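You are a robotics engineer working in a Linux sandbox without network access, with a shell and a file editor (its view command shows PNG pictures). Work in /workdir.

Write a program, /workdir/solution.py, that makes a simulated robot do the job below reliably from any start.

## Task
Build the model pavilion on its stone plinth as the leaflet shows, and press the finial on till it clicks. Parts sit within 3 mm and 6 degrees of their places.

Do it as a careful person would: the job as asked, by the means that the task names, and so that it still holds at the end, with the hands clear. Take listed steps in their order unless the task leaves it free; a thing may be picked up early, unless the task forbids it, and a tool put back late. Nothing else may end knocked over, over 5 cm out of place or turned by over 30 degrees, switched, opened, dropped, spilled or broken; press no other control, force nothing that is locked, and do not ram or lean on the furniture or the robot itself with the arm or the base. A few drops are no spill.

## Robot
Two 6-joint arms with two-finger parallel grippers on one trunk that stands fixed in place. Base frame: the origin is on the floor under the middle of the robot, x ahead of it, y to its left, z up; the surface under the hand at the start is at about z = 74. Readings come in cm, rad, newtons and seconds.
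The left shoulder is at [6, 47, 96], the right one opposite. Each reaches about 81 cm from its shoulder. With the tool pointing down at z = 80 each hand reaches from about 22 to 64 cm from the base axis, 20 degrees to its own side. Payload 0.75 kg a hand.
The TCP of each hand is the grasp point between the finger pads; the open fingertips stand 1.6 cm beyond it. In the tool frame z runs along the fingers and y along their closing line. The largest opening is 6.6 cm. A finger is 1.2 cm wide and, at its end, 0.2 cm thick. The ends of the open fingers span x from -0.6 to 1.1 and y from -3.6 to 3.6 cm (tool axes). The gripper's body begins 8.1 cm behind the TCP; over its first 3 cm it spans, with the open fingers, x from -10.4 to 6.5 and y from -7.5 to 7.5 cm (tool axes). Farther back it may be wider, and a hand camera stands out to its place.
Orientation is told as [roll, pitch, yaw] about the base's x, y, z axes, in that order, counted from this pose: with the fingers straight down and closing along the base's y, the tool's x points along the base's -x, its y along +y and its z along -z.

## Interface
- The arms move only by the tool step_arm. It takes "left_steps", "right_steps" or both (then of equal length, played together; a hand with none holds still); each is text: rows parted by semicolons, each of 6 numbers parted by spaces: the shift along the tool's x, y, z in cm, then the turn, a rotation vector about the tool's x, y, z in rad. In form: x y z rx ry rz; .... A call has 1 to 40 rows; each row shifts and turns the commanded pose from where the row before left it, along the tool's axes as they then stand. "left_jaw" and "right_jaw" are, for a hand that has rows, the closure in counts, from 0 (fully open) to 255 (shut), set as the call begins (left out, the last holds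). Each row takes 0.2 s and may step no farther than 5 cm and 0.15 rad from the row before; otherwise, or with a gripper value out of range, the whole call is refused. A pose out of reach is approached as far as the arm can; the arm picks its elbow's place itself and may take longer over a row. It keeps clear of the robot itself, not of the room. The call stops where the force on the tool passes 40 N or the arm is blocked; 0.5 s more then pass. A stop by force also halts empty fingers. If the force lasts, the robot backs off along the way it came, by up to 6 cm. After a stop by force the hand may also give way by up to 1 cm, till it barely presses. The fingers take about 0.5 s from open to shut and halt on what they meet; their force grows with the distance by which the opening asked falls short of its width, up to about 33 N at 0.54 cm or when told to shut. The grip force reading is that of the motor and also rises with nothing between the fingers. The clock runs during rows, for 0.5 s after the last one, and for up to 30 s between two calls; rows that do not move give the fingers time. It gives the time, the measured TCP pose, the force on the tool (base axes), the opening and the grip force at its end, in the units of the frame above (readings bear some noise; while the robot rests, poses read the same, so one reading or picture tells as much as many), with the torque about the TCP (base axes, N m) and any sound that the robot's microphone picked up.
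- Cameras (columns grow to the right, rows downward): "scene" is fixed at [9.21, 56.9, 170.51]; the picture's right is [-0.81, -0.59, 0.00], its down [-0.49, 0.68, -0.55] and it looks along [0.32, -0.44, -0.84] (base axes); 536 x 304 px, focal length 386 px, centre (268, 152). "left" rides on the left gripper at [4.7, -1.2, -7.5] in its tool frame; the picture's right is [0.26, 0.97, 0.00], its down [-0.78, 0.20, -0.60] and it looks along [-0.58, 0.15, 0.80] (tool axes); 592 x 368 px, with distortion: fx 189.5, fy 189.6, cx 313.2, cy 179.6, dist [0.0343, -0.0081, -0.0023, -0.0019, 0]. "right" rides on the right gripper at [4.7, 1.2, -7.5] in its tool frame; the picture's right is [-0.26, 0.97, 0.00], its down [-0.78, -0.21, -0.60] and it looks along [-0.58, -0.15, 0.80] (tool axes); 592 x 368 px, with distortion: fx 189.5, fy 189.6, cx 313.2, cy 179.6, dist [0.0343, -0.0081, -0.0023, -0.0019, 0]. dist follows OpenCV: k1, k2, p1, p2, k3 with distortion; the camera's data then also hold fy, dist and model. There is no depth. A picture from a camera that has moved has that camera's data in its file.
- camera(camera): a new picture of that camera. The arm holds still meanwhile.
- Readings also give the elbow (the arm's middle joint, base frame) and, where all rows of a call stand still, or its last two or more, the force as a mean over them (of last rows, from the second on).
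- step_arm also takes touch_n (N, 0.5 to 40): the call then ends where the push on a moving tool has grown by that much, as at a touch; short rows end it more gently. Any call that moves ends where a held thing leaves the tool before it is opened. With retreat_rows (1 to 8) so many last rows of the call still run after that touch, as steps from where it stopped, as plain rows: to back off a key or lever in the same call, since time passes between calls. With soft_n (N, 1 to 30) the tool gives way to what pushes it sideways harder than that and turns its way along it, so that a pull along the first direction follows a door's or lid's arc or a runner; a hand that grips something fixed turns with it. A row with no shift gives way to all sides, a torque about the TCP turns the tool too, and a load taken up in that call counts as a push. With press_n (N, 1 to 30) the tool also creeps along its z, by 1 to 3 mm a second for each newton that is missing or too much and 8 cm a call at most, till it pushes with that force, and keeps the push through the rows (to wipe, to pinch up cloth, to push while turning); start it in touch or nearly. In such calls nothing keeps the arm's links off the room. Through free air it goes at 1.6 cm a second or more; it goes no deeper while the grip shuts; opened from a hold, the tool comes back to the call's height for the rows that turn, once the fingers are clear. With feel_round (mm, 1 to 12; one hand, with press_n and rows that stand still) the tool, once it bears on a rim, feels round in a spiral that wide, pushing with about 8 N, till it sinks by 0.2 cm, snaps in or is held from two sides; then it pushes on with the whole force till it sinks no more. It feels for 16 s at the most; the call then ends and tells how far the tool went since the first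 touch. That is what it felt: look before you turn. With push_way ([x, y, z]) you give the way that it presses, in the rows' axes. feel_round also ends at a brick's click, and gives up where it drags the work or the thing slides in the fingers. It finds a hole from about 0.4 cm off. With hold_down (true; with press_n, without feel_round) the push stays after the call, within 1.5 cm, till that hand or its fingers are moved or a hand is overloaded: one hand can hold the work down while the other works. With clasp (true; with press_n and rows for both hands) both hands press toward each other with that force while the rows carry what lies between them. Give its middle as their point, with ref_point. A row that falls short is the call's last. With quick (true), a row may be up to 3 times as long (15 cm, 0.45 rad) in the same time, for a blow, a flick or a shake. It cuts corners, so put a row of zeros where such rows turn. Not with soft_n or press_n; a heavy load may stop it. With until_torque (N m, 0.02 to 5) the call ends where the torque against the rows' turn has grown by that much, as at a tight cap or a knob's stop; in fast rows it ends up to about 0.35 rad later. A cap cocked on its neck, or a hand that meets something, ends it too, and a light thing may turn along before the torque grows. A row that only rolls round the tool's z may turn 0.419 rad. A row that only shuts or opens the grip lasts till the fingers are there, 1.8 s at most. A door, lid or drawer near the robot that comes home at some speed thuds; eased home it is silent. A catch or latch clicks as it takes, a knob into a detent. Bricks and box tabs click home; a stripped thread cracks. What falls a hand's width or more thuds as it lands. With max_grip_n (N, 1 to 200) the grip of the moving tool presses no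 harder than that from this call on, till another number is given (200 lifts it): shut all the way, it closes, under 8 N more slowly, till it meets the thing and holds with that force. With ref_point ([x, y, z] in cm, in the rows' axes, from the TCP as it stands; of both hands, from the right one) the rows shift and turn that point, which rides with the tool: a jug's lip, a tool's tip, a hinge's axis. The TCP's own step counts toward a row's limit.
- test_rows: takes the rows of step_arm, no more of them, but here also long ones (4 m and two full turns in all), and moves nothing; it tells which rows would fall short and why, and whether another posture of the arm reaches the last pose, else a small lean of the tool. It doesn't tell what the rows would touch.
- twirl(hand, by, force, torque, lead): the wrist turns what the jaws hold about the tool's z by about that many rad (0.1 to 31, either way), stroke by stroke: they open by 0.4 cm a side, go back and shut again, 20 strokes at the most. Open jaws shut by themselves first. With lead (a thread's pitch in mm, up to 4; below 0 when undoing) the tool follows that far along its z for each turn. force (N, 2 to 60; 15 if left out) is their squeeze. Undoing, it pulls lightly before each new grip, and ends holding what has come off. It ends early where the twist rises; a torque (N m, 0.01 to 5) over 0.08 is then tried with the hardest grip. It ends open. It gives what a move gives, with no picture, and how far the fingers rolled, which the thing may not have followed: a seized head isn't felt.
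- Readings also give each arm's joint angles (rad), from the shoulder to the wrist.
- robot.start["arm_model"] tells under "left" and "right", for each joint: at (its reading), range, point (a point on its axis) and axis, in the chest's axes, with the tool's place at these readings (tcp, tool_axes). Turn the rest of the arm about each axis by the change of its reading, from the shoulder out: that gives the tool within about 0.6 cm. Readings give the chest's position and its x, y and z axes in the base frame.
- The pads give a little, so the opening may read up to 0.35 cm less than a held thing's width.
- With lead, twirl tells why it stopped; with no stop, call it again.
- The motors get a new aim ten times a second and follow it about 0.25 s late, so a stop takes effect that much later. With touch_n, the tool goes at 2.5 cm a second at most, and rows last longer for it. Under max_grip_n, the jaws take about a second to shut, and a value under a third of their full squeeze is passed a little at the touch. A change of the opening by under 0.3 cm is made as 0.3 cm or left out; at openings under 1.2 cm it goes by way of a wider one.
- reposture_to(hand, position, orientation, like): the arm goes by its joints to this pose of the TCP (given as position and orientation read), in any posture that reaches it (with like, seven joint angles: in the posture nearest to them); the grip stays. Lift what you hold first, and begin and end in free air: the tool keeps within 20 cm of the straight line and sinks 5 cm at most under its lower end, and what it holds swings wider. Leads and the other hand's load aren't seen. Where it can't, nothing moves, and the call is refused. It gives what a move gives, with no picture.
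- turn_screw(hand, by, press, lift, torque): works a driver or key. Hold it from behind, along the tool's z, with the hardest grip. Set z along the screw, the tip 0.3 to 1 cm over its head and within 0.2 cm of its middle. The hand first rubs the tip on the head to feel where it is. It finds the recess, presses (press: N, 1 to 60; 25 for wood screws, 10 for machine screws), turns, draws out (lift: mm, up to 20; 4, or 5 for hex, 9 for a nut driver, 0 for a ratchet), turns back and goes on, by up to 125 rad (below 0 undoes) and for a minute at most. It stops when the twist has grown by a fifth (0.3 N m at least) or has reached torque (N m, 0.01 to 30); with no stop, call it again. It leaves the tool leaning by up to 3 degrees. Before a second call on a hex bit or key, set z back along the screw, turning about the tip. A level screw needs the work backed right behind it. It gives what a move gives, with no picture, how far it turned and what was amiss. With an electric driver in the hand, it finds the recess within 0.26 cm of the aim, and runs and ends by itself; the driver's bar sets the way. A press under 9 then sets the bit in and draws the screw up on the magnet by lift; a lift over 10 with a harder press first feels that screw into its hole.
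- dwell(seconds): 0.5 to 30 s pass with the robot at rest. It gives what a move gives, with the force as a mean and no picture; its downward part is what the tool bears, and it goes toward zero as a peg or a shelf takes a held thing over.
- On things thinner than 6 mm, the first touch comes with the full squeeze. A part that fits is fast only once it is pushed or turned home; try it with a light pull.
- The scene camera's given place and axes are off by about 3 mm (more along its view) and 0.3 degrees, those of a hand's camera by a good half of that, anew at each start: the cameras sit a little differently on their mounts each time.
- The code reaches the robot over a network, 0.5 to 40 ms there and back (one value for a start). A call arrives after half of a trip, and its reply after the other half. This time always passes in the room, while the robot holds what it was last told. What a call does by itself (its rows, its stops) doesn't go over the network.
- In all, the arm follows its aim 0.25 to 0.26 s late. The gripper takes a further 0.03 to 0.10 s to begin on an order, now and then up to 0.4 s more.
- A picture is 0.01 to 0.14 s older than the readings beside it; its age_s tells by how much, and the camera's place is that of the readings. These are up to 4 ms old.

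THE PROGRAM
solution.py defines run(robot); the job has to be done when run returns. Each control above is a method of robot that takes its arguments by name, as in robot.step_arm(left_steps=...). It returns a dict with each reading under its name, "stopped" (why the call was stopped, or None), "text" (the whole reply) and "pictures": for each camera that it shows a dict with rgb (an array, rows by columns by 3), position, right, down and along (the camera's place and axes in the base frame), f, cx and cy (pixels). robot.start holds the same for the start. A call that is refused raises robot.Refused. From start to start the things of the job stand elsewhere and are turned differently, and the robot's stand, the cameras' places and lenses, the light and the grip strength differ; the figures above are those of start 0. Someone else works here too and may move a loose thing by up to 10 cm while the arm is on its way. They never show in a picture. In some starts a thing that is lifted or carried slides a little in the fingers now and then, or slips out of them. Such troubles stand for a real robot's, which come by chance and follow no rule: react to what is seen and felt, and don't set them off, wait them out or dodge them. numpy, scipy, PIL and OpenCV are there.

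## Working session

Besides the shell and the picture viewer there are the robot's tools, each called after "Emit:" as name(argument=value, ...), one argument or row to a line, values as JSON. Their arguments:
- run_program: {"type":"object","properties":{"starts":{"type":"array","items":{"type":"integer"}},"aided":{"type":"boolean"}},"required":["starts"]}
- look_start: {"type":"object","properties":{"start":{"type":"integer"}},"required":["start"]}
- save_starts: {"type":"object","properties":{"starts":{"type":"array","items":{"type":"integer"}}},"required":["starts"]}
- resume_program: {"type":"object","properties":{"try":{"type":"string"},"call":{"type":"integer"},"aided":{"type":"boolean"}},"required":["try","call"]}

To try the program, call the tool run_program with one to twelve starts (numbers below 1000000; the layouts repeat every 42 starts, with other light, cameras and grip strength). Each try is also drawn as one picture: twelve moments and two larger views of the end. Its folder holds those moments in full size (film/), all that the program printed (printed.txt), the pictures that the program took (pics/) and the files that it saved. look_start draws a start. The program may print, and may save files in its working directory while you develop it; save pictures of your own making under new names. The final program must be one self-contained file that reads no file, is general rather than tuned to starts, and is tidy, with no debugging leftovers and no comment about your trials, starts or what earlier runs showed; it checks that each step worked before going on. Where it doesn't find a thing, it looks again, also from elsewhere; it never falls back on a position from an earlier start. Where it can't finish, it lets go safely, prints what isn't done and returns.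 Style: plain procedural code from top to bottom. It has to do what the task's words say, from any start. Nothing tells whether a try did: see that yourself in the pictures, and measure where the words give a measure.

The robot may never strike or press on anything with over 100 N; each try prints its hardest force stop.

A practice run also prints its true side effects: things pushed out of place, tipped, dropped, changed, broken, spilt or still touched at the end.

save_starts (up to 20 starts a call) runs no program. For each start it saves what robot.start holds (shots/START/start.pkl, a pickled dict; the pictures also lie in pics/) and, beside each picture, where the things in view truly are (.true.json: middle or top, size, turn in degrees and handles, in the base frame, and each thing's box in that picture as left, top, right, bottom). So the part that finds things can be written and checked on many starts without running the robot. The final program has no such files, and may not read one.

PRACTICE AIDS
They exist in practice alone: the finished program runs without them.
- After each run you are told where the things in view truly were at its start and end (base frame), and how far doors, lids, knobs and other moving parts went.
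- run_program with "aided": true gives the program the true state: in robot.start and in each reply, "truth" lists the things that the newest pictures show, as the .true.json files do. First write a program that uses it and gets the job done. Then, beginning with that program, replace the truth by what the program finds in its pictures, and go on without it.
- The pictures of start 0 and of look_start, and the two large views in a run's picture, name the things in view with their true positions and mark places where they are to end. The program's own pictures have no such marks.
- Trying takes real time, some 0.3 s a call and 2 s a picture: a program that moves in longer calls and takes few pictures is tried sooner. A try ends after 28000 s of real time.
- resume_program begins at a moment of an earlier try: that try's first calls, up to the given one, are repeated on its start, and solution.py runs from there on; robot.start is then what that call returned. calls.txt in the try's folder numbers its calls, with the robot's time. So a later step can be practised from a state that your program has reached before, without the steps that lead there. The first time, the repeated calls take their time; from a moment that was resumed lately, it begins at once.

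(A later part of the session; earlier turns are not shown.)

View /workdir/pics/a.png

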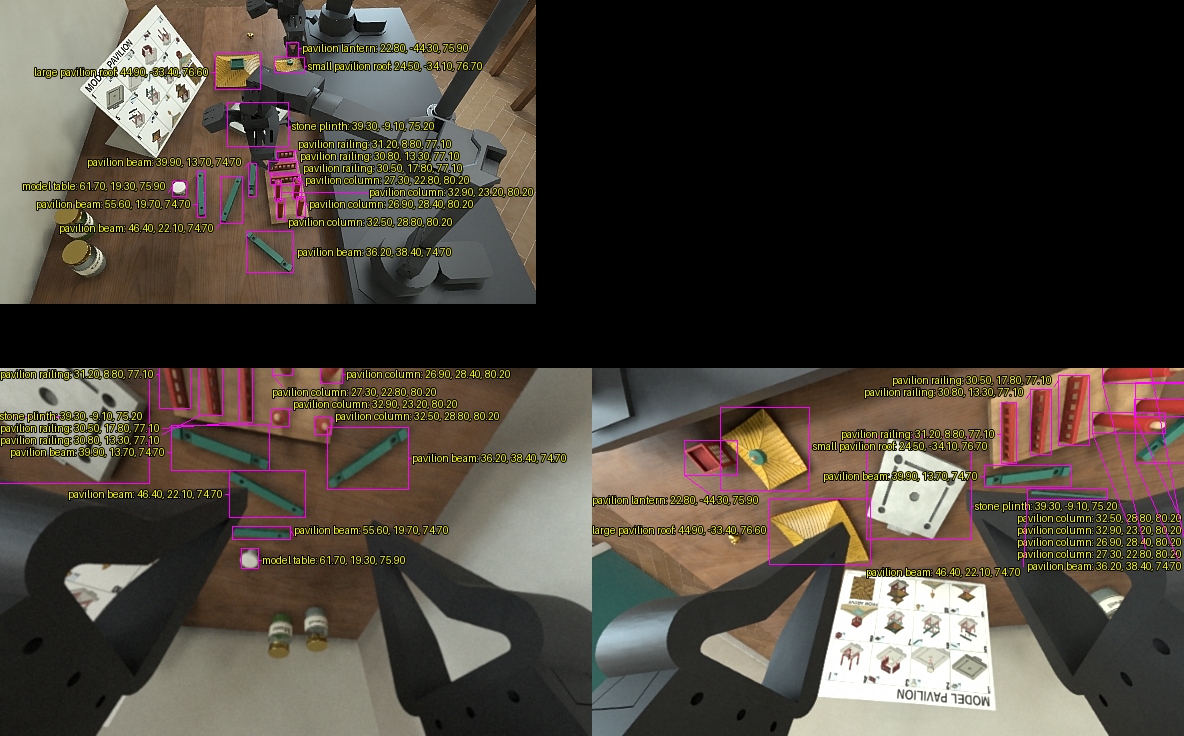

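```bash
cd /workdir; mkdir -p dev; cat > dev/base0.py <<'EOF'
import numpy as np, cv2, pickle
from scipy.spatial.transform import Rotation as Rot
DOWN = np.diag([-1.0, 1.0, -1.0])
def pose(r, hand):
    return np.array(r[hand+'_position'], float), Rot.from_euler('xyz', r[hand+'_orientation']).as_matrix() @ DOWN
def ori(yaw=0, pitch=0, roll=0):
    return Rot.from_euler('xyz', np.radians([roll, pitch, yaw])).as_matrix() @ DOWN
def rows_between(p0, R0, p1, R1, step=3.0, turn=0.12, still=0):
    rv = Rot.from_matrix(R0.T @ R1).as_rotvec()
    n = int(max(1, np.ceil(np.linalg.norm(p1-p0)/step), np.ceil(np.linalg.norm(rv)/turn)))
    out = []
    for i in range(n):
        R = R0 @ Rot.from_rotvec(rv*i/n).as_matrix()
        out.append(np.r_[R.T @ (p1-p0)/n, rv/n])
    return out + [np.zeros(6)]*still
def txt(rows):
    return '; '.join(' '.join('%.5f' % v for v in r) for r in rows)
LOG = []
def ray(pic, uv):
    K = np.array([[pic['f'],0,pic['cx']],[0,pic.get('fy',pic['f']),pic['cy']],[0,0,1]])
    n = cv2.undistortPoints(np.array(uv,float).reshape(-1,1,2), K, np.array(pic.get('dist',np.zeros(5)),float)).reshape(-1,2)
    return n[:,:1]*pic['right']+n[:,1:]*pic['down']+pic['along']
def hit(pic, uv, z):
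    d = ray(pic, uv); return pic['position'] + d*((z-pic['position'][2])/d[:,2:])
EOF
python3 -c "
import sys; sys.path.insert(0,'dev')
from base0 import *
d=pickle.load(open('shots/14/start.pkl','rb'))
P=d['pictures']
print(hit(P['scene'],[(158,157),(208,80)],74.3))
def tri(a,ua,b,ub):
    da=ray(a,[ua])[0];db=ray(b,[ub])[0]
    t=np.linalg.lstsq(np.c_[da,-db],b['position']-a['position'],rcond=None)[0]
    return a['position']+t[0]*da,b['position']+t[1]*db
print(tri(P['scene'],(81,89),P['right'],(403,341)),tri(P['scene'],(157,6),P['right'],(225,328)))
"
```

```text
[[ 70.36065064   5.66878173  74.3       ]
 [ 56.27644839 -29.93291339  74.3       ]]
(array([ 84.80137708,   0.57906053, 100.16887674]), array([84.74092038,  0.71943414, 99.97353656])) (array([ 70.26017708, -38.74468175, 100.04408806]), array([ 70.32240167, -38.427689  ,  99.54183485]))
```

```bash
cd /workdir; cat > dev/exp_common.py <<'EOF'
CMD = {}
CAMP = {'left': np.array([4.7,-1.2,-7.5]), 'right': np.array([4.7,1.2,-7.5])}
def go(robot, hand, p, R, still=1, step=3.0, quiet=False, **kw):
    p = np.array(p, float)
    rows = rows_between(*CMD[hand], p, R, step=step, still=still)
    if 'jaw' in kw: kw[hand+'_jaw'] = kw.pop('jaw')
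    r = robot.step_arm(**{hand+'_steps': txt(rows)}, **kw)
    q, Q = pose(r, hand)
    CMD[hand] = (p, R)
    if not quiet: print(hand, 'aim', p.round(2), 'err', (q-p).round(2), np.degrees(Rot.from_matrix(Q@R.T).as_rotvec()).round(2), 'F', r[hand+'_ft_force'], 'w', r[hand+'_width'], r['stopped'], 't', r['time_s'], list(r['pictures']))
    return r
def snap(robot, cam, tag=''):
    r = robot.camera(camera=cam)
    r = dict(r); r['tag'] = tag; r['cam'] = cam
    LOG.append(r)
    return r
def dump():
    pickle.dump(LOG, open('log.pkl','wb'))
EOF
cat > dev/e1.py <<'EOF'
def run(robot):
    for h in ('left','right'): CMD[h] = pose(robot.start, h)
    r = go(robot,'right',*CMD['right'])
    print(r['text']); print(r.keys())
    r = go(robot,'right',*CMD['right'])
    r = go(robot,'right',*CMD['right'])
    a = np.array([70.4,5.7,74.3]); b = np.array([56.0,-32,74.3]); c = np.array([84.8,0.6,100.1])
    n = np.cross(b-a, c-a); n /= np.linalg.norm(n)
    if n[0] > 0: n = -n
    R = ori(-10,-28)
    for v in (0.9,0.6,0.35):
        for u in (0.15,0.4,0.62,0.85):
            cam = a+u*(b-a)+v*(c-a)+15.5*n
            go(robot,'right',cam-R@CAMP['right'],R)
            r = snap(robot,'right','leaf')
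    print(r['text']); print(r.keys())
    go(robot,'right',[45,-20,98],ori(0))
    for name,p in [('plinth',[39.3,-9.1,76.4]),('big',[44.9,-33.4,79.2]),('small',[24.5,-34.1,79.4]),('lantern',[22.8,-44.3,77.8]),('finial',[41,-52,75])]:
        for yaw,pitch,h in [(0,0,10),(0,0,4),(60,0,4),(0,-35,4)]:
            R = ori(yaw,pitch)
            go(robot,'right',np.array(p)+[0,0,h],R)
            snap(robot,'right',name)
        go(robot,'right',np.array(p)+[0,0,12],ori(0))
    go(robot,'right',[30,-40,100],ori(0))
    for name,p in [('col',[32.5,28.8,86]),('rail',[31.2,8.8,79.2]),('beam0',[36.2,38.4,75.4]),('beam180',[55.6,19.7,75.4]),('table',[61.7,19.3,77.9])]:
        go(robot,'left',[p[0],p[1],94],ori(0,-10))
        for yaw,pitch,h in [(0,-5,10),(0,-5,5),(-60,-5,5),(-30,-35,6)]:
            R = ori(yaw,pitch)
            go(robot,'left',np.array(p)+[0,0,h],R)
            snap(robot,'left',name)
        go(robot,'left',[p[0],p[1],94],ori(0,-10))
    snap(robot,'scene')
    dump()
EOF
cat dev/base0.py dev/exp_common.py dev/e1.py > solution.py
```

```text
(no output)
```

Emit:
run_program(
  starts=[14],
  aided=true,
)

```text
start 14: the program ran to its end; ended at 124 s after 125 calls; force stops 1, the hardest at 40 N; side effects: none; picture: runs/005_start14/film.png
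truly, at the start (base frame, cm): stone plinth middle [39.3, -9.1, 75.2], turned 55.0 degrees; pavilion column middle [32.5, 28.8, 80.2], turned -86.0 degrees; pavilion column middle [32.9, 23.2, 80.2], turned -86.0 degrees; pavilion column middle [26.9, 28.4, 80.2], turned -86.0 degrees; pavilion column middle [27.3, 22.8, 80.2], turned -86.0 degrees; pavilion railing middle [30.5, 17.8, 77.1], turned 4.0 degrees; pavilion railing middle [30.8, 13.3, 77.1], turned 4.0 degrees; pavilion railing middle [31.2, 8.8, 77.1], turned 4.0 degrees; model table middle [61.7, 19.3, 75.9], turned 143.0 degrees; pavilion beam middle [36.2, 38.4, 74.7], turned -43.0 degrees; pavilion beam middle [39.9, 13.7, 74.7], turned -96.0 degrees; pavilion beam middle [46.4, 22.1, 74.7], turned -108.0 degrees; pavilion beam middle [55.6, 19.7, 74.7], turned -84.0 degrees; large pavilion roof middle [44.9, -33.4, 76.6], turned -88.0 degrees; pavilion lantern middle [22.8, -44.3, 75.9], turned 4.0 degrees; small pavilion roof middle [24.5, -34.1, 76.7], turned -79.0 degrees
truly, at the end (base frame, cm): stone plinth middle [39.3, -9.1, 75.2], turned 55.0 degrees; pavilion column middle [32.5, 28.8, 80.2], turned -86.0 degrees; pavilion column middle [32.9, 23.2, 80.2], turned -86.0 degrees; pavilion column middle [26.9, 28.4, 80.2], turned -86.0 degrees; pavilion column middle [27.3, 22.8, 80.2], turned -86.0 degrees; pavilion railing middle [30.5, 17.8, 77.1], turned 4.0 degrees; pavilion railing middle [30.8, 13.3, 77.1], turned 4.0 degrees; pavilion railing middle [31.2, 8.8, 77.1], turned 4.0 degrees; model table middle [61.7, 19.3, 75.9], turned 143.0 degrees; pavilion beam middle [36.2, 38.4, 74.7], turned -43.0 degrees; pavilion beam middle [39.9, 13.7, 74.7], turned -96.0 degrees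; pavilion beam middle [46.4, 22.1, 74.7], turned -108.0 degrees; pavilion beam middle [55.6, 19.7, 74.7], turned -84.0 degrees; large pavilion roof middle [44.9, -33.4, 76.6], turned -88.0 degrees; pavilion lantern middle [22.8, -44.3, 75.9], turned 4.0 degrees; small pavilion roof middle [24.5, -34.1, 76.7], turned -79.0 degrees
05  0.22] F [4.8, -7.7, -2.2] w 6.6 None t 89.7 []
left aim [31.2  8.8 85.2] err [ 0.45  0.02 -0.4 ] [ 0.88 -0.26  0.2 ] F [3.5, -6.2, -3.3] w 6.6 None t 91.8 []
left aim [31.2  8.8 94. ] err [-0.21  0.17 -0.08] [ 0.56 -0.32 -0.53] F [-3.9, 7.0, -0.2] w 6.6 None t 93.8 []
left aim [36.2 38.4 94. ] err [ 0.1  -0.11 -0.05] [-0.28  0.2   0.24] F [6.0, -2.3, 0.2] w 6.6 None t 96.7 []
left aim [36.2 38.4 85.4] err [ 0.18 -0.35  0.42] [-0.51 -0.62  0.35] F [1.9, -0.9, 4.4] w 6.6 None t 98.0 []
left aim [36.2 38.4 80.4] err [ 0.43 -0.48  0.46] [-0.51 -0.61 -0.05] F [1.1, 0.0, 2.8] w 6.6 None t 99.2 []
left aim [36.2 38.4 80.4] err [-0.26 -0.28  0.01] [-0.6   0.05  0.15] F [-5.8, 0.4, 1.2] w 6.6 None t 101.7 []
left aim [36.2 38.4 81.4] err [ 0.1  -0.5  -0.07] [-0.58  0.13 -0.3 ] F [5.7, -0.7, -0.9] w 6.6 None t 103.9 []
left aim [36.2 38.4 94. ] err [ -0.51  -0.07 -11.5 ] [ -6.23 -20.6  -25.3 ] F [-0.6, 2.1, -1.7] w 6.6 None t 104.8 []
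left aim [55.6 19.7 94. ] err [-11.74  -5.77  -3.77] [ -5.29 -21.05 -26.02] F [-4.6, 6.6, 0.9] w 6.6 None t 107.6 []
left aim [55.6 19.7 85.4] err [-9.2  -7.28 -2.99] [ -5.62 -20.93 -25.81] F [-5.9, 5.4, 2.2] w 6.6 None t 108.9 []
left aim [55.6 19.7 80.4] err [-7.39 -8.18 -2.51] [ -5.51 -21.02 -26.26] F [-5.5, 5.6, 3.3] w 6.6 None t 110.1 []
left aim [55.6 19.7 80.4] err [-7.43 -8.37 -2.58] [ -5.83 -21.22 -25.62] F [-7.0, 4.8, 2.9] w 6.6 None t 112.6 []
left aim [55.6 19.7 81.4] err [-7.24 -8.45 -2.79] [ -3.9  -19.55 -28.18] F [4.2, -4.1, -1.0] w 6.6 None t 114.9 []
left aim [55.6 19.7 94. ] err [ -8.59  -7.27 -11.66] [ -8.27 -33.85 -47.25] F [4.4, -3.4, -4.6] w 6.6 None t 116.1 []
left aim [61.7 19.3 94. ] err [-14.18  -8.06 -10.52] [ -8.1  -33.68 -46.86] F [-1.8, 3.4, -2.2] w 6.6 None t 117.0 []
left aim [61.7 19.3 87.9] err [-11.25 -10.42  -8.64] [ -8.93 -34.13 -44.18] F [-11.1, 3.6, 0.9] w 6.6 None t 118.3 []
left aim [61.7 19.3 82.9] err [ -9.14 -12.25  -7.22] [ -9.62 -34.34 -42.93] F [5.3, -7.4, -2.3] w 6.6 stopped in row 3 (left hand): the force on the tool passed its limit at 40 N (the readings are from after the stop); the commanded pose is now the measured one t 119.6 []
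left aim [61.7 19.3 82.9] err [ -9.16 -12.25  -7.1 ] [-24.55 -25.78  12.51] F [-2.1, -6.6, -3.5] w 6.6 None t 120.5 []
left aim [61.7 19.3 83.9] err [ -8.94 -12.01  -7.97] [  0.67 -10.35 -15.64] F [5.3, -5.7, -2.7] w 6.56 None t 121.7 []
left aim [61.7 19.3 94. ] err [-11.42 -11.67  -8.4 ] [  1.26 -10.03 -16.14] F [-7.5, 9.6, -0.7] w 6.6 None t 123.7 []
```

```bash
cd /workdir; ls runs/005_start14; cut -c1-260 runs/005_start14/printed.txt | head -110; tail -22 runs/005_start14/calls.txt | cut -c1-300 | head -4
```

```text
calls.txt
film
film.png
log.pkl
pics
printed.txt
solution.py
right aim [ 27.98  -6.75 107.01] err [-0.02  0.05  0.  ] [ 0.11  0.12 -0.  ] F [0.6, 2.2, 1.3] w 6.6 None t 1.0 []
time_s: 1.0
left_position: [36.15, 26.76, 104.68]
left_orientation: [0.014, 0.019, -0.004]
left_ft_force: [-1.2, 0.5, -0.9]
left_mean force: [-1.12, 0.72, -0.74]
left_torque: [-0.12, -0.04, -0.06]
left_width: 6.6
left_grasp_force: 0.2
left_joint angles: [0.592, 0.03, 0.0, 1.581, 0.0, 1.557, 0.586]
left_elbow: [11.7, 43.22, 125.81]
right_position: [27.96, -6.7, 107.01]
right_orientation: [-0.015, 0.012, 0.009]
right_ft_force: [0.6, 2.2, 1.3]
right_mean force: [0.92, 1.55, 1.15]
right_torque: [-0.13, -0.02, -0.03]
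right_width: 6.6
right_grasp_force: 0.0
right_joint angles: [1.07, 0.384, 0.0, 1.004, 0.003, 1.773, 1.061]
right_elbow: [14.11, -32.28, 121.6]
right joints allow a turn about the tool's z of: [1.92, -4.014]
chest position: [-0.01, -0.0, 95.99]
chest axes: [[1.0, 0.0, 0.0], [0.0, 1.0, 0.0], [0.0, 0.0, 1.0]]
dict_keys(['stopped', 'text', 'time_s', 'left_position', 'left_orientation', 'left_ft_force', 'left_mean force', 'left_torque', 'left_width', 'left_grasp_force', 'left_joint angles', 'left_elbow', 'right_position', 'right_orientation', 'right_ft_force', 'right
right aim [ 27.98  -6.75 107.01] err [-0.02  0.05  0.  ] [ 0.11  0.12 -0.  ] F [0.8, 2.6, 1.1] w 6.6 None t 1.9 []
right aim [ 27.98  -6.75 107.01] err [-0.02  0.05  0.  ] [ 0.11  0.12 -0.  ] F [0.8, 1.5, 1.4] w 6.6 None t 2.8 []
right aim [ 76.09  -2.3  101.  ] err [-35.6   -3.26   4.69] [ 1.28 21.47  7.18] F [-3.4, -3.8, 0.0] w 6.6 None t 4.3 []
right aim [ 72.49 -11.72 101.  ] err [-34.03  -3.63   4.63] [ 0.81 21.98  7.14] F [7.0, 7.0, 2.9] w 6.6 None t 6.0 []
right aim [ 69.32 -20.02 101.  ] err [-32.86  -3.89   5.73] [ 1.22 21.88  7.09] F [6.3, 5.9, 3.3] w 6.6 None t 7.3 []
right aim [ 66.01 -28.69 101.  ] err [-31.54  -4.44   6.64] [ 1.59 21.73  7.26] F [4.3, 3.0, 2.7] w 6.6 None t 8.8 []
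right aim [71.77 -0.77 93.26] err [-38.08  -4.23   6.63] [ 0.98 21.44  7.51] F [-4.6, -9.2, -2.7] w 6.6 None t 11.6 []
right aim [ 68.17 -10.19  93.26] err [-36.9   -4.17   6.96] [ 0.78 21.64  7.14] F [3.6, 7.3, 1.2] w 6.6 None t 13.1 []
right aim [ 65.   -18.49  93.26] err [-35.45  -4.65   7.95] [ 1.1  21.55  7.24] F [3.9, 5.4, 1.6] w 6.6 None t 14.4 []
right aim [ 61.69 -27.16  93.26] err [-34.15  -4.95   8.9 ] [ 1.59 21.26  7.28] F [2.8, 4.3, 1.0] w 6.6 None t 16.0 []
right aim [68.17  0.51 86.81] err [-40.36  -4.76   8.42] [ 0.99 21.32  7.39] F [-3.7, -8.6, -0.9] w 6.6 None t 18.7 []
right aim [64.57 -8.92 86.81] err [-38.88  -4.79   8.79] [ 0.9  21.51  7.06] F [3.0, 7.1, 0.7] w 6.6 None t 20.3 []
right aim [ 61.4  -17.21  86.81] err [-37.45  -5.15   9.92] [ 1.25 21.18  7.18] F [2.2, 5.2, 1.4] w 6.6 None t 21.6 []
right aim [ 58.09 -25.88  86.81] err [-36.33  -5.46  10.76] [ 1.65 20.97  7.43] F [2.8, 3.7, 1.1] w 6.6 None t 23.1 []
taken
dict_keys(['stopped', 'text', 'taken', 'truth', 'pictures', 'tag', 'cam'])
right aim [ 45. -20.  98.] err [-32.08  -7.58  14.86] [ 1.5  20.68  7.46] F [-1.5, -3.0, -4.0] w 6.6 None t 25.3 []
right aim [39.3 -9.1 86.4] err [-37.12  -8.07  18.57] [ 1.59 20.18  7.79] F [0.7, -0.9, 1.5] w 6.6 None t 27.2 []
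right aim [39.3 -9.1 80.4] err [-39.1   -8.13  18.94] [ 1.79 20.01  7.33] F [1.6, 0.2, 2.8] w 6.6 None t 28.3 []
right aim [39.3 -9.1 80.4] err [-39.14  -8.18  18.75] [ 1.41 20.3   7.12] F [0.7, -0.5, 1.9] w 6.6 None t 30.9 []
right aim [39.3 -9.1 80.4] err [-39.06  -8.48  18.61] [ 1.07 20.43  7.31] F [3.1, -4.9, -2.5] w 6.6 None t 33.6 []
right aim [39.3 -9.1 88.4] err [-36.53  -8.44  17.95] [ 1.25 20.02  7.26] F [-2.0, -4.1, -3.5] w 6.6 None t 35.5 []
right aim [ 44.9 -33.4  89.2] err [-33.72  -7.22  15.1 ] [ 2.1  20.72  7.46] F [1.4, 3.3, 1.7] w 6.6 None t 38.1 []
right aim [ 44.9 -33.4  83.2] err [-35.68  -7.17  15.46] [ 1.99 20.6   7.48] F [3.2, 0.4, 2.5] w 6.6 None t 39.2 []
right aim [ 44.9 -33.4  83.2] err [-35.65  -7.25  15.39] [ 2.08 20.44  7.01] F [0.6, -0.4, 0.4] w 6.6 None t 41.8 []
right aim [ 44.9 -33.4  83.2] err [-35.72  -7.27  15.36] [ 0.12 26.83 20.92] F [1.5, -0.2, 2.0] w 6.6 None t 44.1 []
right aim [ 44.9 -33.4  91.2] err [-32.24  -6.66  14.23] [-0.1  27.26 20.54] F [-2.8, -0.4, -3.2] w 6.6 None t 46.0 []
right aim [ 24.5 -34.1  89.4] err [-17.86  -8.64  19.  ] [ 0.3  26.47 20.77] F [1.8, -0.1, 2.5] w 6.6 None t 47.2 []
right aim [ 24.5 -34.1  83.4] err [-20.13  -9.07  20.58] [ 0.11 26.54 20.59] F [3.1, -0.2, 2.3] w 6.6 None t 48.2 []
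right aim [ 24.5 -34.1  83.4] err [-20.38  -9.07  20.57] [-0.03 26.35 20.48] F [-0.5, 1.4, 1.2] w 6.6 None t 50.8 []
right aim [ 24.5 -34.1  83.4] err [-20.24  -9.15  20.19] [ 0.03 26.11 20.77] F [3.6, 1.5, -3.8] w 6.6 None t 54.0 []
right aim [ 24.5 -34.1  91.4] err [-17.52  -8.56  18.39] [ 0.92 21.74 20.31] F [-3.0, -0.3, -4.4] w 6.6 None t 56.0 []
right aim [ 22.8 -44.3  87.8] err [-15.67   1.49  22.  ] [ 1.11 21.72 20.5 ] F [-1.1, 0.9, -1.2] w 6.6 None t 56.8 []
right aim [ 22.8 -44.3  81.8] err [-17.67   1.29  22.46] [ 1.18 21.39 20.52] F [2.0, -0.5, 2.5] w 6.6 None t 57.9 []
right aim [ 22.8 -44.3  81.8] err [-17.76   1.22  22.4 ] [ 1.01 21.34 20.37] F [-3.5, 1.3, 0.0] w 6.6 None t 60.5 []
right aim [ 22.8 -44.3  81.8] err [-17.67   1.11  22.42] [-3.79 31.99 44.  ] F [0.1, -0.4, 2.5] w 6.6 None t 63.1 []
right aim [ 22.8 -44.3  89.8] err [-17.7    1.13  14.42] [ 9.45 -1.16 42.73] F [0.6, -2.5, -0.8] w 6.6 None t 63.9 []
right aim [ 41. -52.  85.] err [-35.68   8.95  19.21] [ 9.48 -1.6  42.64] F [-1.2, -2.9, 1.1] w 6.6 None t 64.8 []
right aim [ 41. -52.  79.] err [-35.73   9.58  21.4 ] [ 9.28 -1.23 42.73] F [1.3, 1.3, 4.5] w 6.6 None t 65.7 []
right aim [ 41. -52.  79.] err [-35.74   9.61  21.35] [ 9.3  -1.24 42.54] F [-1.5, -0.8, 2.6] w 6.6 None t 68.3 []
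right aim [ 41. -52.  79.] err [-35.68   9.68  21.35] [-19.27  17.26  95.75] F [0.2, 0.2, 2.6] w 6.6 None t 69.7 []
right aim [ 41. -52.  87.] err [-36.1   12.64  20.37] [-19.56  17.2   95.34] F [-0.3, -2.9, -3.2] w 6.6 None t 71.7 []
right aim [ 30. -40. 100.] err [-27.89  -0.76  11.25] [-19.64  17.34  95.65] F [1.5, -0.6, -4.0] w 6.6 None t 72.6 []
left aim [32.5 28.8 94. ] err [ 0.22  0.03 -0.03] [-0.23  0.09  0.25] F [5.0, -3.5, -0.7] w 6.6 None t 74.1 []
left aim [32.5 28.8 96. ] err [-0.34  0.1  -0.17] [-0.   -0.1  -0.17] F [-4.7, 2.3, -2.1] w 6.6 None t 75.0 []
left aim [32.5 28.8 91. ] err [ 0.08 -0.25  0.35] [-0.52 -0.5  -0.45] F [1.4, -0.6, 3.0] w 6.6 None t 76.2 []
left aim [32.5 28.8 91. ] err [-0.06 -0.12  0.03] [ 0.   -0.2   0.31] F [-1.0, -0.8, 0.1] w 6.6 None t 78.7 []
left aim [32.5 28.8 92. ] err [ 0.19 -0.01  0.11] [ 0.02 -0.15  0.04] F [5.2, -2.6, 0.7] w 6.6 None t 80.8 []
left aim [32.5 28.8 94. ] err [-0.41  0.06 -0.07] [ 0.11  0.2  -0.5 ] F [-4.5, 3.9, -1.7] w 6.6 None t 82.8 []
left aim [31.2  8.8 94. ] err [ 0.08  0.28 -0.07] [ 0.4   0.09 -0.1 ] F [-3.6, 7.2, -1.4] w 6.6 None t 84.9 []
left aim [31.2  8.8 89.2] err [ 0.29 -0.18  0.4 ] [-0.4  -0.79  0.36] F [0.5, -1.9, 3.0] w 6.6 None t 86.0 []
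left aim [31.2  8.8 84.2] err [ 0.31 -0.31  0.54] [-0.4  -0.56 -0.15] F [1.2, -1.7, 3.3] w 6.6 None t 87.2 []
left aim [31.2  8.8 84.2] err [ 0.01 -0.08 -0.61] [ 0.71 -0.05  0.22] F [4.8, -7.7, -2.2] w 6.6 None t 89.7 []
left aim [31.2  8.8 85.2] err [ 0.45  0.02 -0.4 ] [ 0.88 -0.26  0.2 ] F [3.5, -6.2, -3.3] w 6.6 None t 91.8 []
left aim [31.2  8.8 94. ] err [-0.21  0.17 -0.08] [ 0.56 -0.32 -0.53] F [-3.9, 7.0, -0.2] w 6.6 None t 93.8 []
left aim [36.2 38.4 94. ] err [ 0.1  -0.11 -0.05] [-0.28  0.2   0.24] F [6.0, -2.3, 0.2] w 6.6 None t 96.7 []
left aim [36.2 38.4 85.4] err [ 0.18 -0.35  0.42] [-0.51 -0.62  0.35] F [1.9, -0.9, 4.4] w 6.6 None t 98.0 []
left aim [36.2 38.4 80.4] err [ 0.43 -0.48  0.46] [-0.51 -0.61 -0.05] F [1.1, 0.0, 2.8] w 6.6 None t 99.2 []
left aim [36.2 38.4 80.4] err [-0.26 -0.28  0.01] [-0.6   0.05  0.15] F [-5.8, 0.4, 1.2] w 6.6 None t 101.7 []
left aim [36.2 38.4 81.4] err [ 0.1  -0.5  -0.07] [-0.58  0.13 -0.3 ] F [5.7, -0.7, -0.9] w 6.6 None t 103.9 []
left aim [36.2 38.4 94. ] err [ -0.51  -0.07 -11.5 ] [ -6.23 -20.6  -25.3 ] F [-0.6, 2.1, -1.7] w 6.6 None t 104.8 []
left aim [55.6 19.7 94. ] err [-11.74  -5.77  -3.77] [ -5.29 -21.05 -26.02] F [-4.6, 6.6, 0.9] w 6.6 None t 107.6 []
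left aim [55.6 19.7 85.4] err [-9.2  -7.28 -2.99] [ -5.62 -20.93 -25.81] F [-5.9, 5.4, 2.2] w 6.6 None t 108.9 []
left aim [55.6 19.7 80.4] err [-7.39 -8.18 -2.51] [ -5.51 -21.02 -26.26] F [-5.5, 5.6, 3.3] w 6.6 None t 110.1 []
left aim [55.6 19.7 80.4] err [-7.43 -8.37 -2.58] [ -5.83 -21.22 -25.62] F [-7.0, 4.8, 2.9] w 6.6 None t 112.6 []
left aim [55.6 19.7 81.4] err [-7.24 -8.45 -2.79] [ -3.9  -19.55 -28.18] F [4.2, -4.1, -1.0] w 6.6 None t 114.9 []
left aim [55.6 19.7 94. ] err [ -8.59  -7.27 -11.66] [ -8.27 -33.85 -47.25] F [4.4, -3.4, -4.6] w 6.6 None t 116.1 []
left aim [61.7 19.3 94. ] err [-14.18  -8.06 -10.52] [ -8.1  -33.68 -46.86] F [-1.8, 3.4, -2.2] w 6.6 None t 117.0 []
left aim [61.7 19.3 87.9] err [-11.25 -10.42  -8.64] [ -8.93 -34.13 -44.18] F [-11.1, 3.6, 0.9] w 6.6 None t 118.3 []
left aim [61.7 19.3 82.9] err [ -9.14 -12.25  -7.22] [ -9.62 -34.34 -42.93] F [5.3, -7.4, -2.3] w 6.6 stopped in row 3 (left hand): the force on the tool passed its limit at 40 N (the readings are from after the stop); the commanded pose is now the measured on
left aim [61.7 19.3 82.9] err [ -9.16 -12.25  -7.1 ] [-24.55 -25.78  12.51] F [-2.1, -6.6, -3.5] w 6.6 None t 120.5 []
left aim [61.7 19.3 83.9] err [ -8.94 -12.01  -7.97] [  0.67 -10.35 -15.64] F [5.3, -5.7, -2.7] w 6.56 None t 121.7 []
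left aim [61.7 19.3 94. ] err [-11.42 -11.67  -8.4 ] [  1.26 -10.03 -16.14] F [-7.5, 9.6, -0.7] w 6.6 None t 123.7 []
104 104.8 s step_arm
105 107.6 s step_arm
106 108.9 s step_arm
107 108.9 s camera
```

View /workdir/runs/005_start14/film.png

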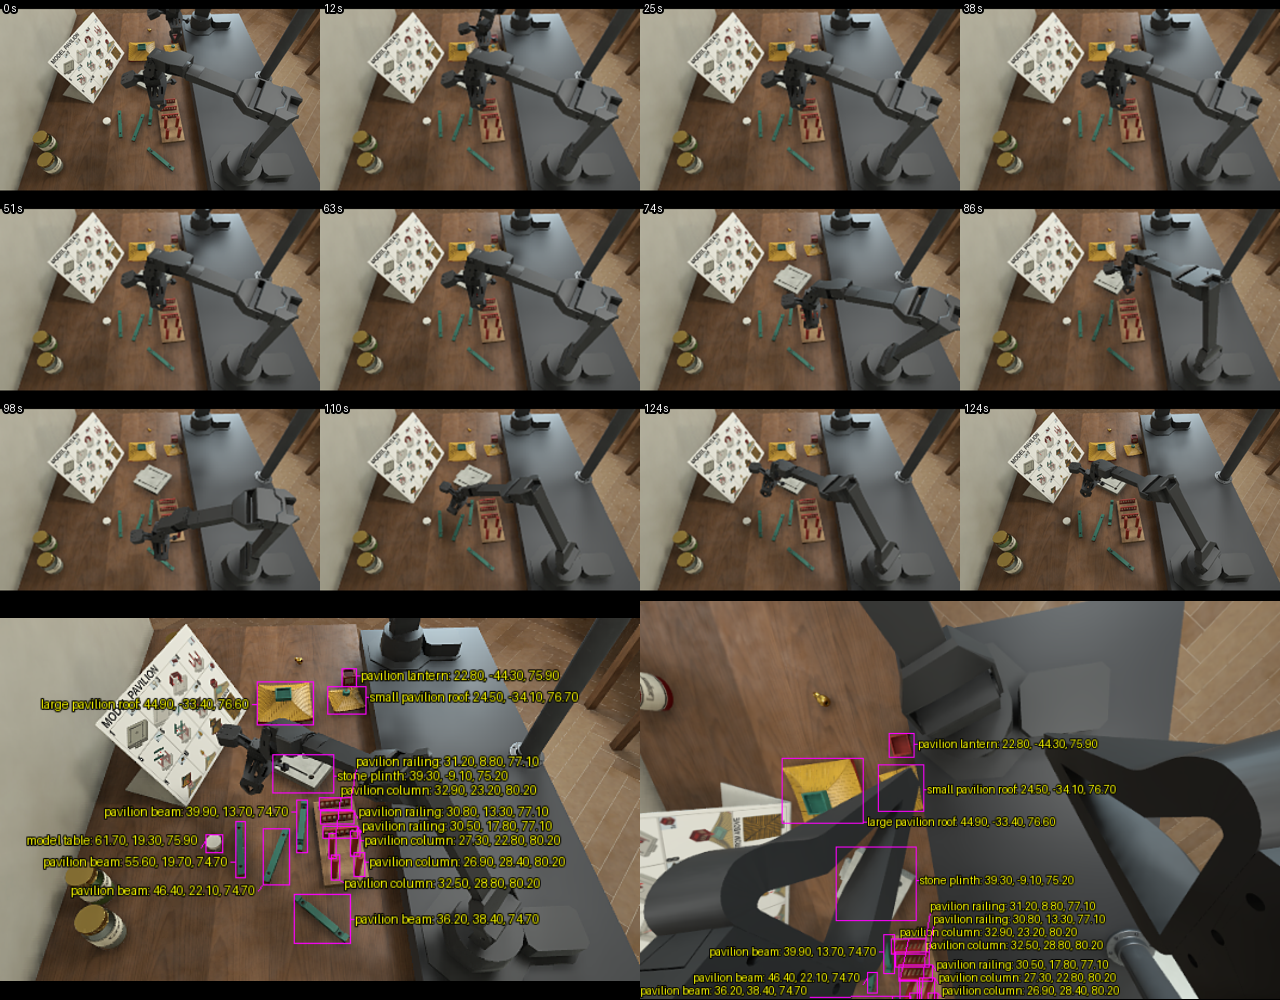

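```bash
cd /workdir; cat >> dev/base0.py <<'EOF'
SHOULDER = {'left': np.array([6.,47,96]), 'right': np.array([6.,-47,96])}
L1, L2, L3, KNEE = 30.585, 30.0, 19.975, 0.19595
def Rz(a): c,s=np.cos(a),np.sin(a); return np.array([[c,-s,0],[s,c,0],[0,0,1.]])
def Ry(a): c,s=np.cos(a),np.sin(a); return np.array([[c,0,s],[0,1.,0],[-s,0,c]])
def Rx(a): c,s=np.cos(a),np.sin(a); return np.array([[1.,0,0],[0,c,-s],[0,s,c]])
def fk(hand,q):
    A=Rz(q[0]); B=A@Ry(q[1]+q[2]); R=B@Rz(q[3])@Ry(q[4])@Rz(q[5])
    return SHOULDER[hand]+L1*(A@Ry(q[1]+KNEE))[:,2]+L2*B[:,2]+L3*R[:,2], R
def ik(hand,p,R):
    w=p-L3*R[:,2]-SHOULDER[hand]; d=np.linalg.norm(w)
    if d>L1+L2-0.5: return None
    az=np.arctan2(w[1],w[0]); bend=np.arccos((d*d-L1*L1-L2*L2)/(2*L1*L2))
    up=np.arctan2(np.hypot(w[0],w[1]),w[2])-np.arctan2(L2*np.sin(bend),L1+L2*np.cos(bend))
    M=(Rz(az)@Ry(up+bend)).T@R
    return np.array([az,up-KNEE,bend+KNEE,np.arctan2(M[1,2],M[0,2]),np.arccos(M[2,2]),np.arctan2(M[2,1],-M[2,0])])
def joints(r,hand):
    q=np.array(r[hand+'_joint angles'])[[0,1,3,4,5,6]]
    return q*([-1,1,1,-1,1,-1] if hand=='left' else 1)
def rows_of(poses):
    return [np.r_[R0.T@(p1-p0),Rot.from_matrix(R0.T@R1).as_rotvec()] for (p0,R0),(p1,R1) in zip(poses,poses[1:])]
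EOF
cat > dev/exp_common.py <<'EOF'
CMD = {}
LAST = {}
CAMP = {'left': np.array([4.7,-1.2,-7.5]), 'right': np.array([4.7,1.2,-7.5])}
def notes(r):
    return [l for l in r['text'].split('\n') if not l.startswith(('left_','right_','chest','time_s','left joints allow','right joints allow'))]
def go(robot, hand, p, R, still=1, step=3.0, quiet=True, line=False, **kw):
    p = np.array(p, float)
    q0, q1 = ik(hand,*CMD[hand]), ik(hand,p,R)
    if q1 is None or abs(q1[5])>3 or q1[4]>2.15 or q1[1]>1.2:
        print('unreachable', p.round(1)); return None
    if line: rows = rows_between(*CMD[hand], p, R, step=step)
    else:
      for n in range(1,39):
        rows = rows_of([fk(hand,q0+(q1-q0)*i/n) for i in range(n+1)])
        if max(np.linalg.norm(r[:3]) for r in rows)<step and max(np.linalg.norm(r[3:]) for r in rows)<0.14 and np.abs(q1-q0).max()/n<0.16: break
    rows += [np.zeros(6)]*still
    if 'jaw' in kw: kw[hand+'_jaw'] = kw.pop('jaw')
    r = robot.step_arm(**{hand+'_steps': txt(rows)}, **kw)
    q, Q = pose(r, hand)
    CMD[hand] = (p, R)
    if notes(r) or r['stopped'] or np.linalg.norm(q-p)>2:
        print(notes(r), r['stopped']); quiet=False
        if r['stopped'] or np.linalg.norm(q-p)>2: CMD[hand]=(q,Q)
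    if not quiet: print(hand, 'aim', p.round(2), 'err', (q-p).round(2), np.degrees(Rot.from_matrix(Q@R.T).as_rotvec()).round(2), 'F', r[hand+'_ft_force'], 'w', r[hand+'_width'], 't', r['time_s'])
    LAST.clear(); LAST.update(r)
    return r
def snap(robot, cam, tag=''):
    r = robot.camera(camera=cam)
    r = dict(r); r['tag'] = tag; r['cam'] = cam; r['read']=dict(LAST); r['cmd']=dict(CMD)
    LOG.append(r)
    return r
def dump():
    pickle.dump(LOG, open('log.pkl','wb'))
EOF
cat > dev/e1.py <<'EOF'
def run(robot):
    for h in ('left','right'): CMD[h] = pose(robot.start, h)
    a = np.array([70.4,5.7,74.3]); b = np.array([56.0,-32,74.3]); c = np.array([84.8,0.6,100.1])
    n = np.cross(b-a, c-a); n /= np.linalg.norm(n)
    if n[0] > 0: n = -n
    go(robot,'left',[30,47,100],ori(0))
    for v in (0.8,0.55,0.35):
        for u in (0.15,0.4,0.62,0.85):
            for yaw,pitch in [(-10,-35),(0,-45),(10,-55),(20,-60),(30,-65)]:
                R = ori(yaw,pitch)
                cam = a+u*(b-a)+v*(c-a)+15*n
                q=ik('right',cam-R@CAMP['right'],R)
                if q is not None and q[1]<1.2:
                    go(robot,'right',cam-R@CAMP['right'],R)
                    r = snap(robot,'right','leaf')
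                    break
    go(robot,'right',[45,-20,98],ori(0))
    for name,p in [('plinth',[39.3,-9.1,76.4]),('big',[44.9,-33.4,79.2]),('small',[24.5,-34.1,79.4]),('lantern',[22.8,-44.3,77.8]),('finial',[41,-52,75])]:
        go(robot,'right',np.array(p)+[0,0,12],ori(0))
        for yaw,pitch,h in [(0,0,10),(0,0,4),(60,0,4),(0,20,5)]:
            R = ori(yaw,pitch)
            if go(robot,'right',np.array(p)+[0,0,h],R): snap(robot,'right',name)
        if go(robot,'right',np.array(p)+[-5,0,4],ori(0,0)): snap(robot,'right',name)
        go(robot,'right',np.array(p)+[0,0,12],ori(0))
    go(robot,'right',[30,-40,100],ori(0))
    for name,p in [('col',[32.5,28.8,86]),('rail',[31.2,8.8,79.2]),('beam0',[36.2,38.4,75.4]),('beam180',[55.6,19.7,75.4]),('table',[61.7,19.3,77.9])]:
        go(robot,'left',[p[0],p[1],92],ori(0,-20))
        for yaw,pitch,h,back in [(0,-15,10,0),(0,-15,4,0),(-60,-15,4,0),(-30,-20,4,5)]:
            R = ori(yaw,pitch)
            if go(robot,'left',np.array(p)+[-back,0,h],R): snap(robot,'left',name)
        go(robot,'left',[p[0],p[1],92],ori(0,-20))
    snap(robot,'scene')
    dump()
EOF
cat dev/base0.py dev/exp_common.py dev/e1.py > solution.py
python3 -c "
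import sys; sys.path.insert(0,'dev')
from base0 import *
for s in (0,5,14):
  d=pickle.load(open('shots/%d/start.pkl'%s,'rb'))
  for h in ('left','right'):
    print(fk(h,joints(d,h))[0]-pose(d,h)[0], (ik(h,*pose(d,h))-joints(d,h)).round(4), d['arm_model'][h]['point'][1])
"
```

```text
[ 0.01977365  0.00098004 -0.02825779] [-0.0002 -0.0012  0.0004 -0.0002 -0.0002 -0.0001] [6.0, 47.0, 0.0]
[-0.00963539 -0.00136564 -0.01393958] [ 0.      0.0004 -0.0011 -0.0005  0.0007  0.0002] [6.0, -47.0, 0.0]
[-0.01674766  0.00677683 -0.01486482] [-0.0007 -0.0011  0.0003  0.0009 -0.0018 -0.0015] [6.0, 47.0, 0.0]
[ 0.04813987 -0.03461069 -0.04637267] [ 0.0014 -0.0009  0.     -0.0009 -0.0006  0.0012] [6.0, -47.0, 0.0]
[-0.00386489 -0.03867831 -0.04725408] [ 0.0003 -0.0012 -0.0001  0.0011  0.0005 -0.0016] [6.0, 47.0, 0.0]
[0.01019977 0.00822736 0.05624884] [ 0.0008 -0.0007  0.003  -0.0015 -0.002   0.0008] [6.0, -47.0, 0.0]
```

Emit:
run_program(
  starts=[14],
  aided=true,
)

```text
start 14: the program ran to its end; ended at 142 s after 130 calls; force stops 0; side effects: none; picture: runs/006_start14/film.png
truly, at the start (base frame, cm): stone plinth middle [39.3, -9.1, 75.2], turned 55.0 degrees; pavilion column middle [32.5, 28.8, 80.2], turned -86.0 degrees; pavilion column middle [32.9, 23.2, 80.2], turned -86.0 degrees; pavilion column middle [26.9, 28.4, 80.2], turned -86.0 degrees; pavilion column middle [27.3, 22.8, 80.2], turned -86.0 degrees; pavilion railing middle [30.5, 17.8, 77.1], turned 4.0 degrees; pavilion railing middle [30.8, 13.3, 77.1], turned 4.0 degrees; pavilion railing middle [31.2, 8.8, 77.1], turned 4.0 degrees; model table middle [61.7, 19.3, 75.9], turned 143.0 degrees; pavilion beam middle [36.2, 38.4, 74.7], turned -43.0 degrees; pavilion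 beam middle [39.9, 13.7, 74.7], turned -96.0 degrees; pavilion beam middle [46.4, 22.1, 74.7], turned -108.0 degrees; pavilion beam middle [55.6, 19.7, 74.7], turned -84.0 degrees; large pavilion roof middle [44.9, -33.4, 76.6], turned -88.0 degrees; pavilion lantern middle [22.8, -44.3, 75.9], turned 4.0 degrees; small pavilion roof middle [24.5, -34.1, 76.7], turned -79.0 degrees
truly, at the end (base frame, cm): stone plinth middle [39.3, -9.1, 75.2], turned 55.0 degrees; pavilion column middle [32.5, 28.8, 80.2], turned -86.0 degrees; pavilion column middle [32.9, 23.2, 80.2], turned -86.0 degrees; pavilion column middle [26.9, 28.4, 80.2], turned -86.0 degrees; pavilion column middle [27.3, 22.8, 80.2], turned -86.0 degrees; pavilion railing middle [30.5, 17.8, 77.1], turned 4.0 degrees; model table middle [61.7, 19.3, 75.9], turned 143.0 degrees; pavilion beam middle [36.2, 38.4, 74.7], turned -43.0 degrees; pavilion beam middle [39.9, 13.7, 74.7], turned -96.0 degrees; pavilion beam middle [46.4, 22.1, 74.7], turned -108.0 degrees; pavilion beam middle [55.6, 19.7, 74.7], turned -84.0 degrees; large pavilion roof middle [44.9, -33.4, 76.6], turned -88.0 degrees; pavilion lantern middle [22.8, -44.3, 75.9], turned 4.0 degrees; small pavilion roof middle [24.5, -34.1, 76.7], turned -79.0 degrees; roof finial middle [42.9, -61.5, 75.1], turned -144.0 degrees; lid middle [87.5, 30.0, 84.4], turned -90.0 degrees
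["right hand out of reach, approached as far as the arm can: row 8 (row 8: the arm would meet the robot's body; short by 0.0 cm and 0.122 rad)"] None
right aim [ 22.8 -44.3  81.8] err [0.13 0.38 0.07] [ 1.19 -0.18 -8.03] F [1.9, -1.4, 1.1] w 6.6 t 65.6
["right hand out of reach, approached as far as the arm can: row 3 (row 3: the arm would meet the robot's body; short by 1.6 cm and 0.122 rad)"] None
right aim [ 17.8 -44.3  81.8] err [1.91 0.78 0.64] [ 0.92  7.64 -6.9 ] F [3.5, -1.0, -3.0] w 6.6 t 69.2
```

```bash
cd /workdir; cat > dev/mont.py <<'EOF'
import numpy as np, cv2, pickle
def mont(ims, cols, path='/workdir/pics/a.png', scale=1, labels=None):
    ims=[cv2.resize(np.ascontiguousarray(i),None,fx=scale,fy=scale,interpolation=cv2.INTER_CUBIC if scale>1 else cv2.INTER_AREA) for i in ims]
    h=max(i.shape[0] for i in ims); w=max(i.shape[1] for i in ims)
    W=np.zeros((h*((len(ims)+cols-1)//cols),w*cols,3),np.uint8)
    for k,i in enumerate(ims):
        if labels is not None: cv2.putText(i,str(labels[k]),(3,i.shape[0]-6),0,0.5,(255,255,0),1)
        W[h*(k//cols):h*(k//cols)+i.shape[0],w*(k%cols):w*(k%cols)+i.shape[1]]=i
    cv2.imwrite(path,W[:,:,::-1])
def load(run): 
    import glob
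    return pickle.load(open(glob.glob('/workdir/runs/%03d_*/log.pkl'%run)[0],'rb'))
def pic(r): return r['pictures'][r['cam']]
EOF
python3 -c "
import sys; sys.path.insert(0,'dev')
from mont import *
L=load(6); print([(i,r['tag']) for i,r in enumerate(L)])
mont([pic(r)['rgb'][::-1,::-1] for r in L if r['tag']=='leaf'],3)
print([t for r in L for t in r['truth'] if t['name']=='roof finial'][0]); print({t['name'] for r in L for t in r['truth']})
"
```

```text
[(0, 'leaf'), (1, 'leaf'), (2, 'leaf'), (3, 'leaf'), (4, 'leaf'), (5, 'leaf'), (6, 'leaf'), (7, 'leaf'), (8, 'plinth'), (9, 'plinth'), (10, 'plinth'), (11, 'plinth'), (12, 'plinth'), (13, 'big'), (14, 'big'), (15, 'big'), (16, 'big'), (17, 'big'), (18, 'small'), (19, 'small'), (20, 'small'), (21, 'small'), (22, 'small'), (23, 'lantern'), (24, 'lantern'), (25, 'lantern'), (26, 'lantern'), (27, 'lantern'), (28, 'finial'), (29, 'finial'), (30, 'finial'), (31, 'finial'), (32, 'finial'), (33, 'col'), (34, 'col'), (35, 'col'), (36, 'col'), (37, 'rail'), (38, 'rail'), (39, 'rail'), (40, 'rail'), (41, 'beam0'), (42, 'beam0'), (43, 'beam0'), (44, 'beam0'), (45, 'beam180'), (46, 'beam180'), (47, 'beam180'), (48, 'beam180'), (49, 'table'), (50, 'table'), (51, 'table'), (52, 'table'), (53, '')]
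{'name': 'roof finial', 'centre': [42.9, -61.5, 75.1], 'size': [2.3, 2.3, 3.5], 'yaw': -144.0, 'tilt': 90, 'foot_top_z': [73.5, 76.7]}
{'pavilion railing', 'pavilion beam', 'roof finial', 'small pavilion roof', 'lid', 'pavilion column', 'pavilion lantern', 'large pavilion roof', 'model table', 'stone plinth'}
```

View /workdir/pics/a.png

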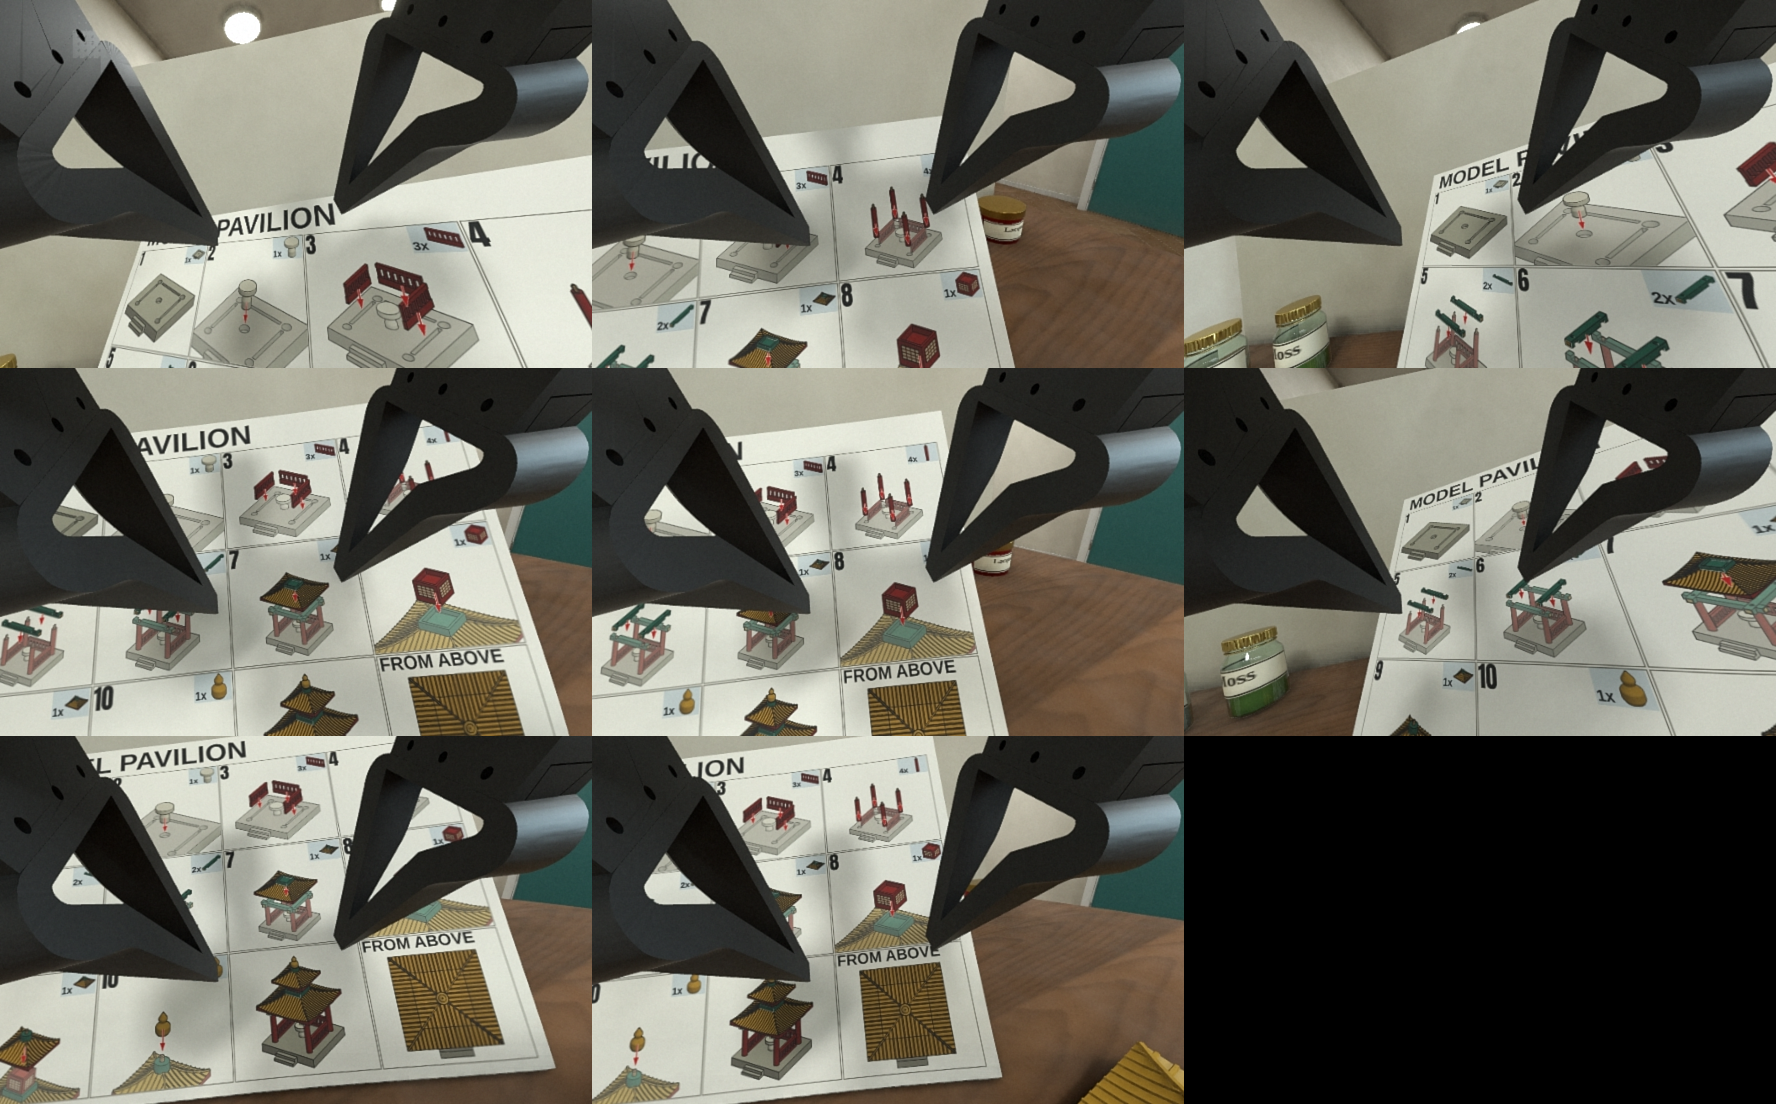

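```bash
cd /workdir; python3 -c "
import sys; sys.path.insert(0,'dev')
from mont import *
L=load(6)
I=[pic(r)['rgb'][::-1,::-1] for r in L]
mont([I[2][260:368,220:420],I[2][260:368,400:592],I[5][190:298,205:405],I[4][222:330,0:200]],2,scale=3.5)
mont([pic(L[i])['rgb'][:280,60:540] for i in (8,9,12,14,17,19,22,24,27)],3,path='pics/b.png')
mont([pic(L[i])['rgb'][:280,60:540] for i in (34,35,39,42,43,46,47,52,28)],3,path='pics/c.png')
"
```

```text
(no output)
```

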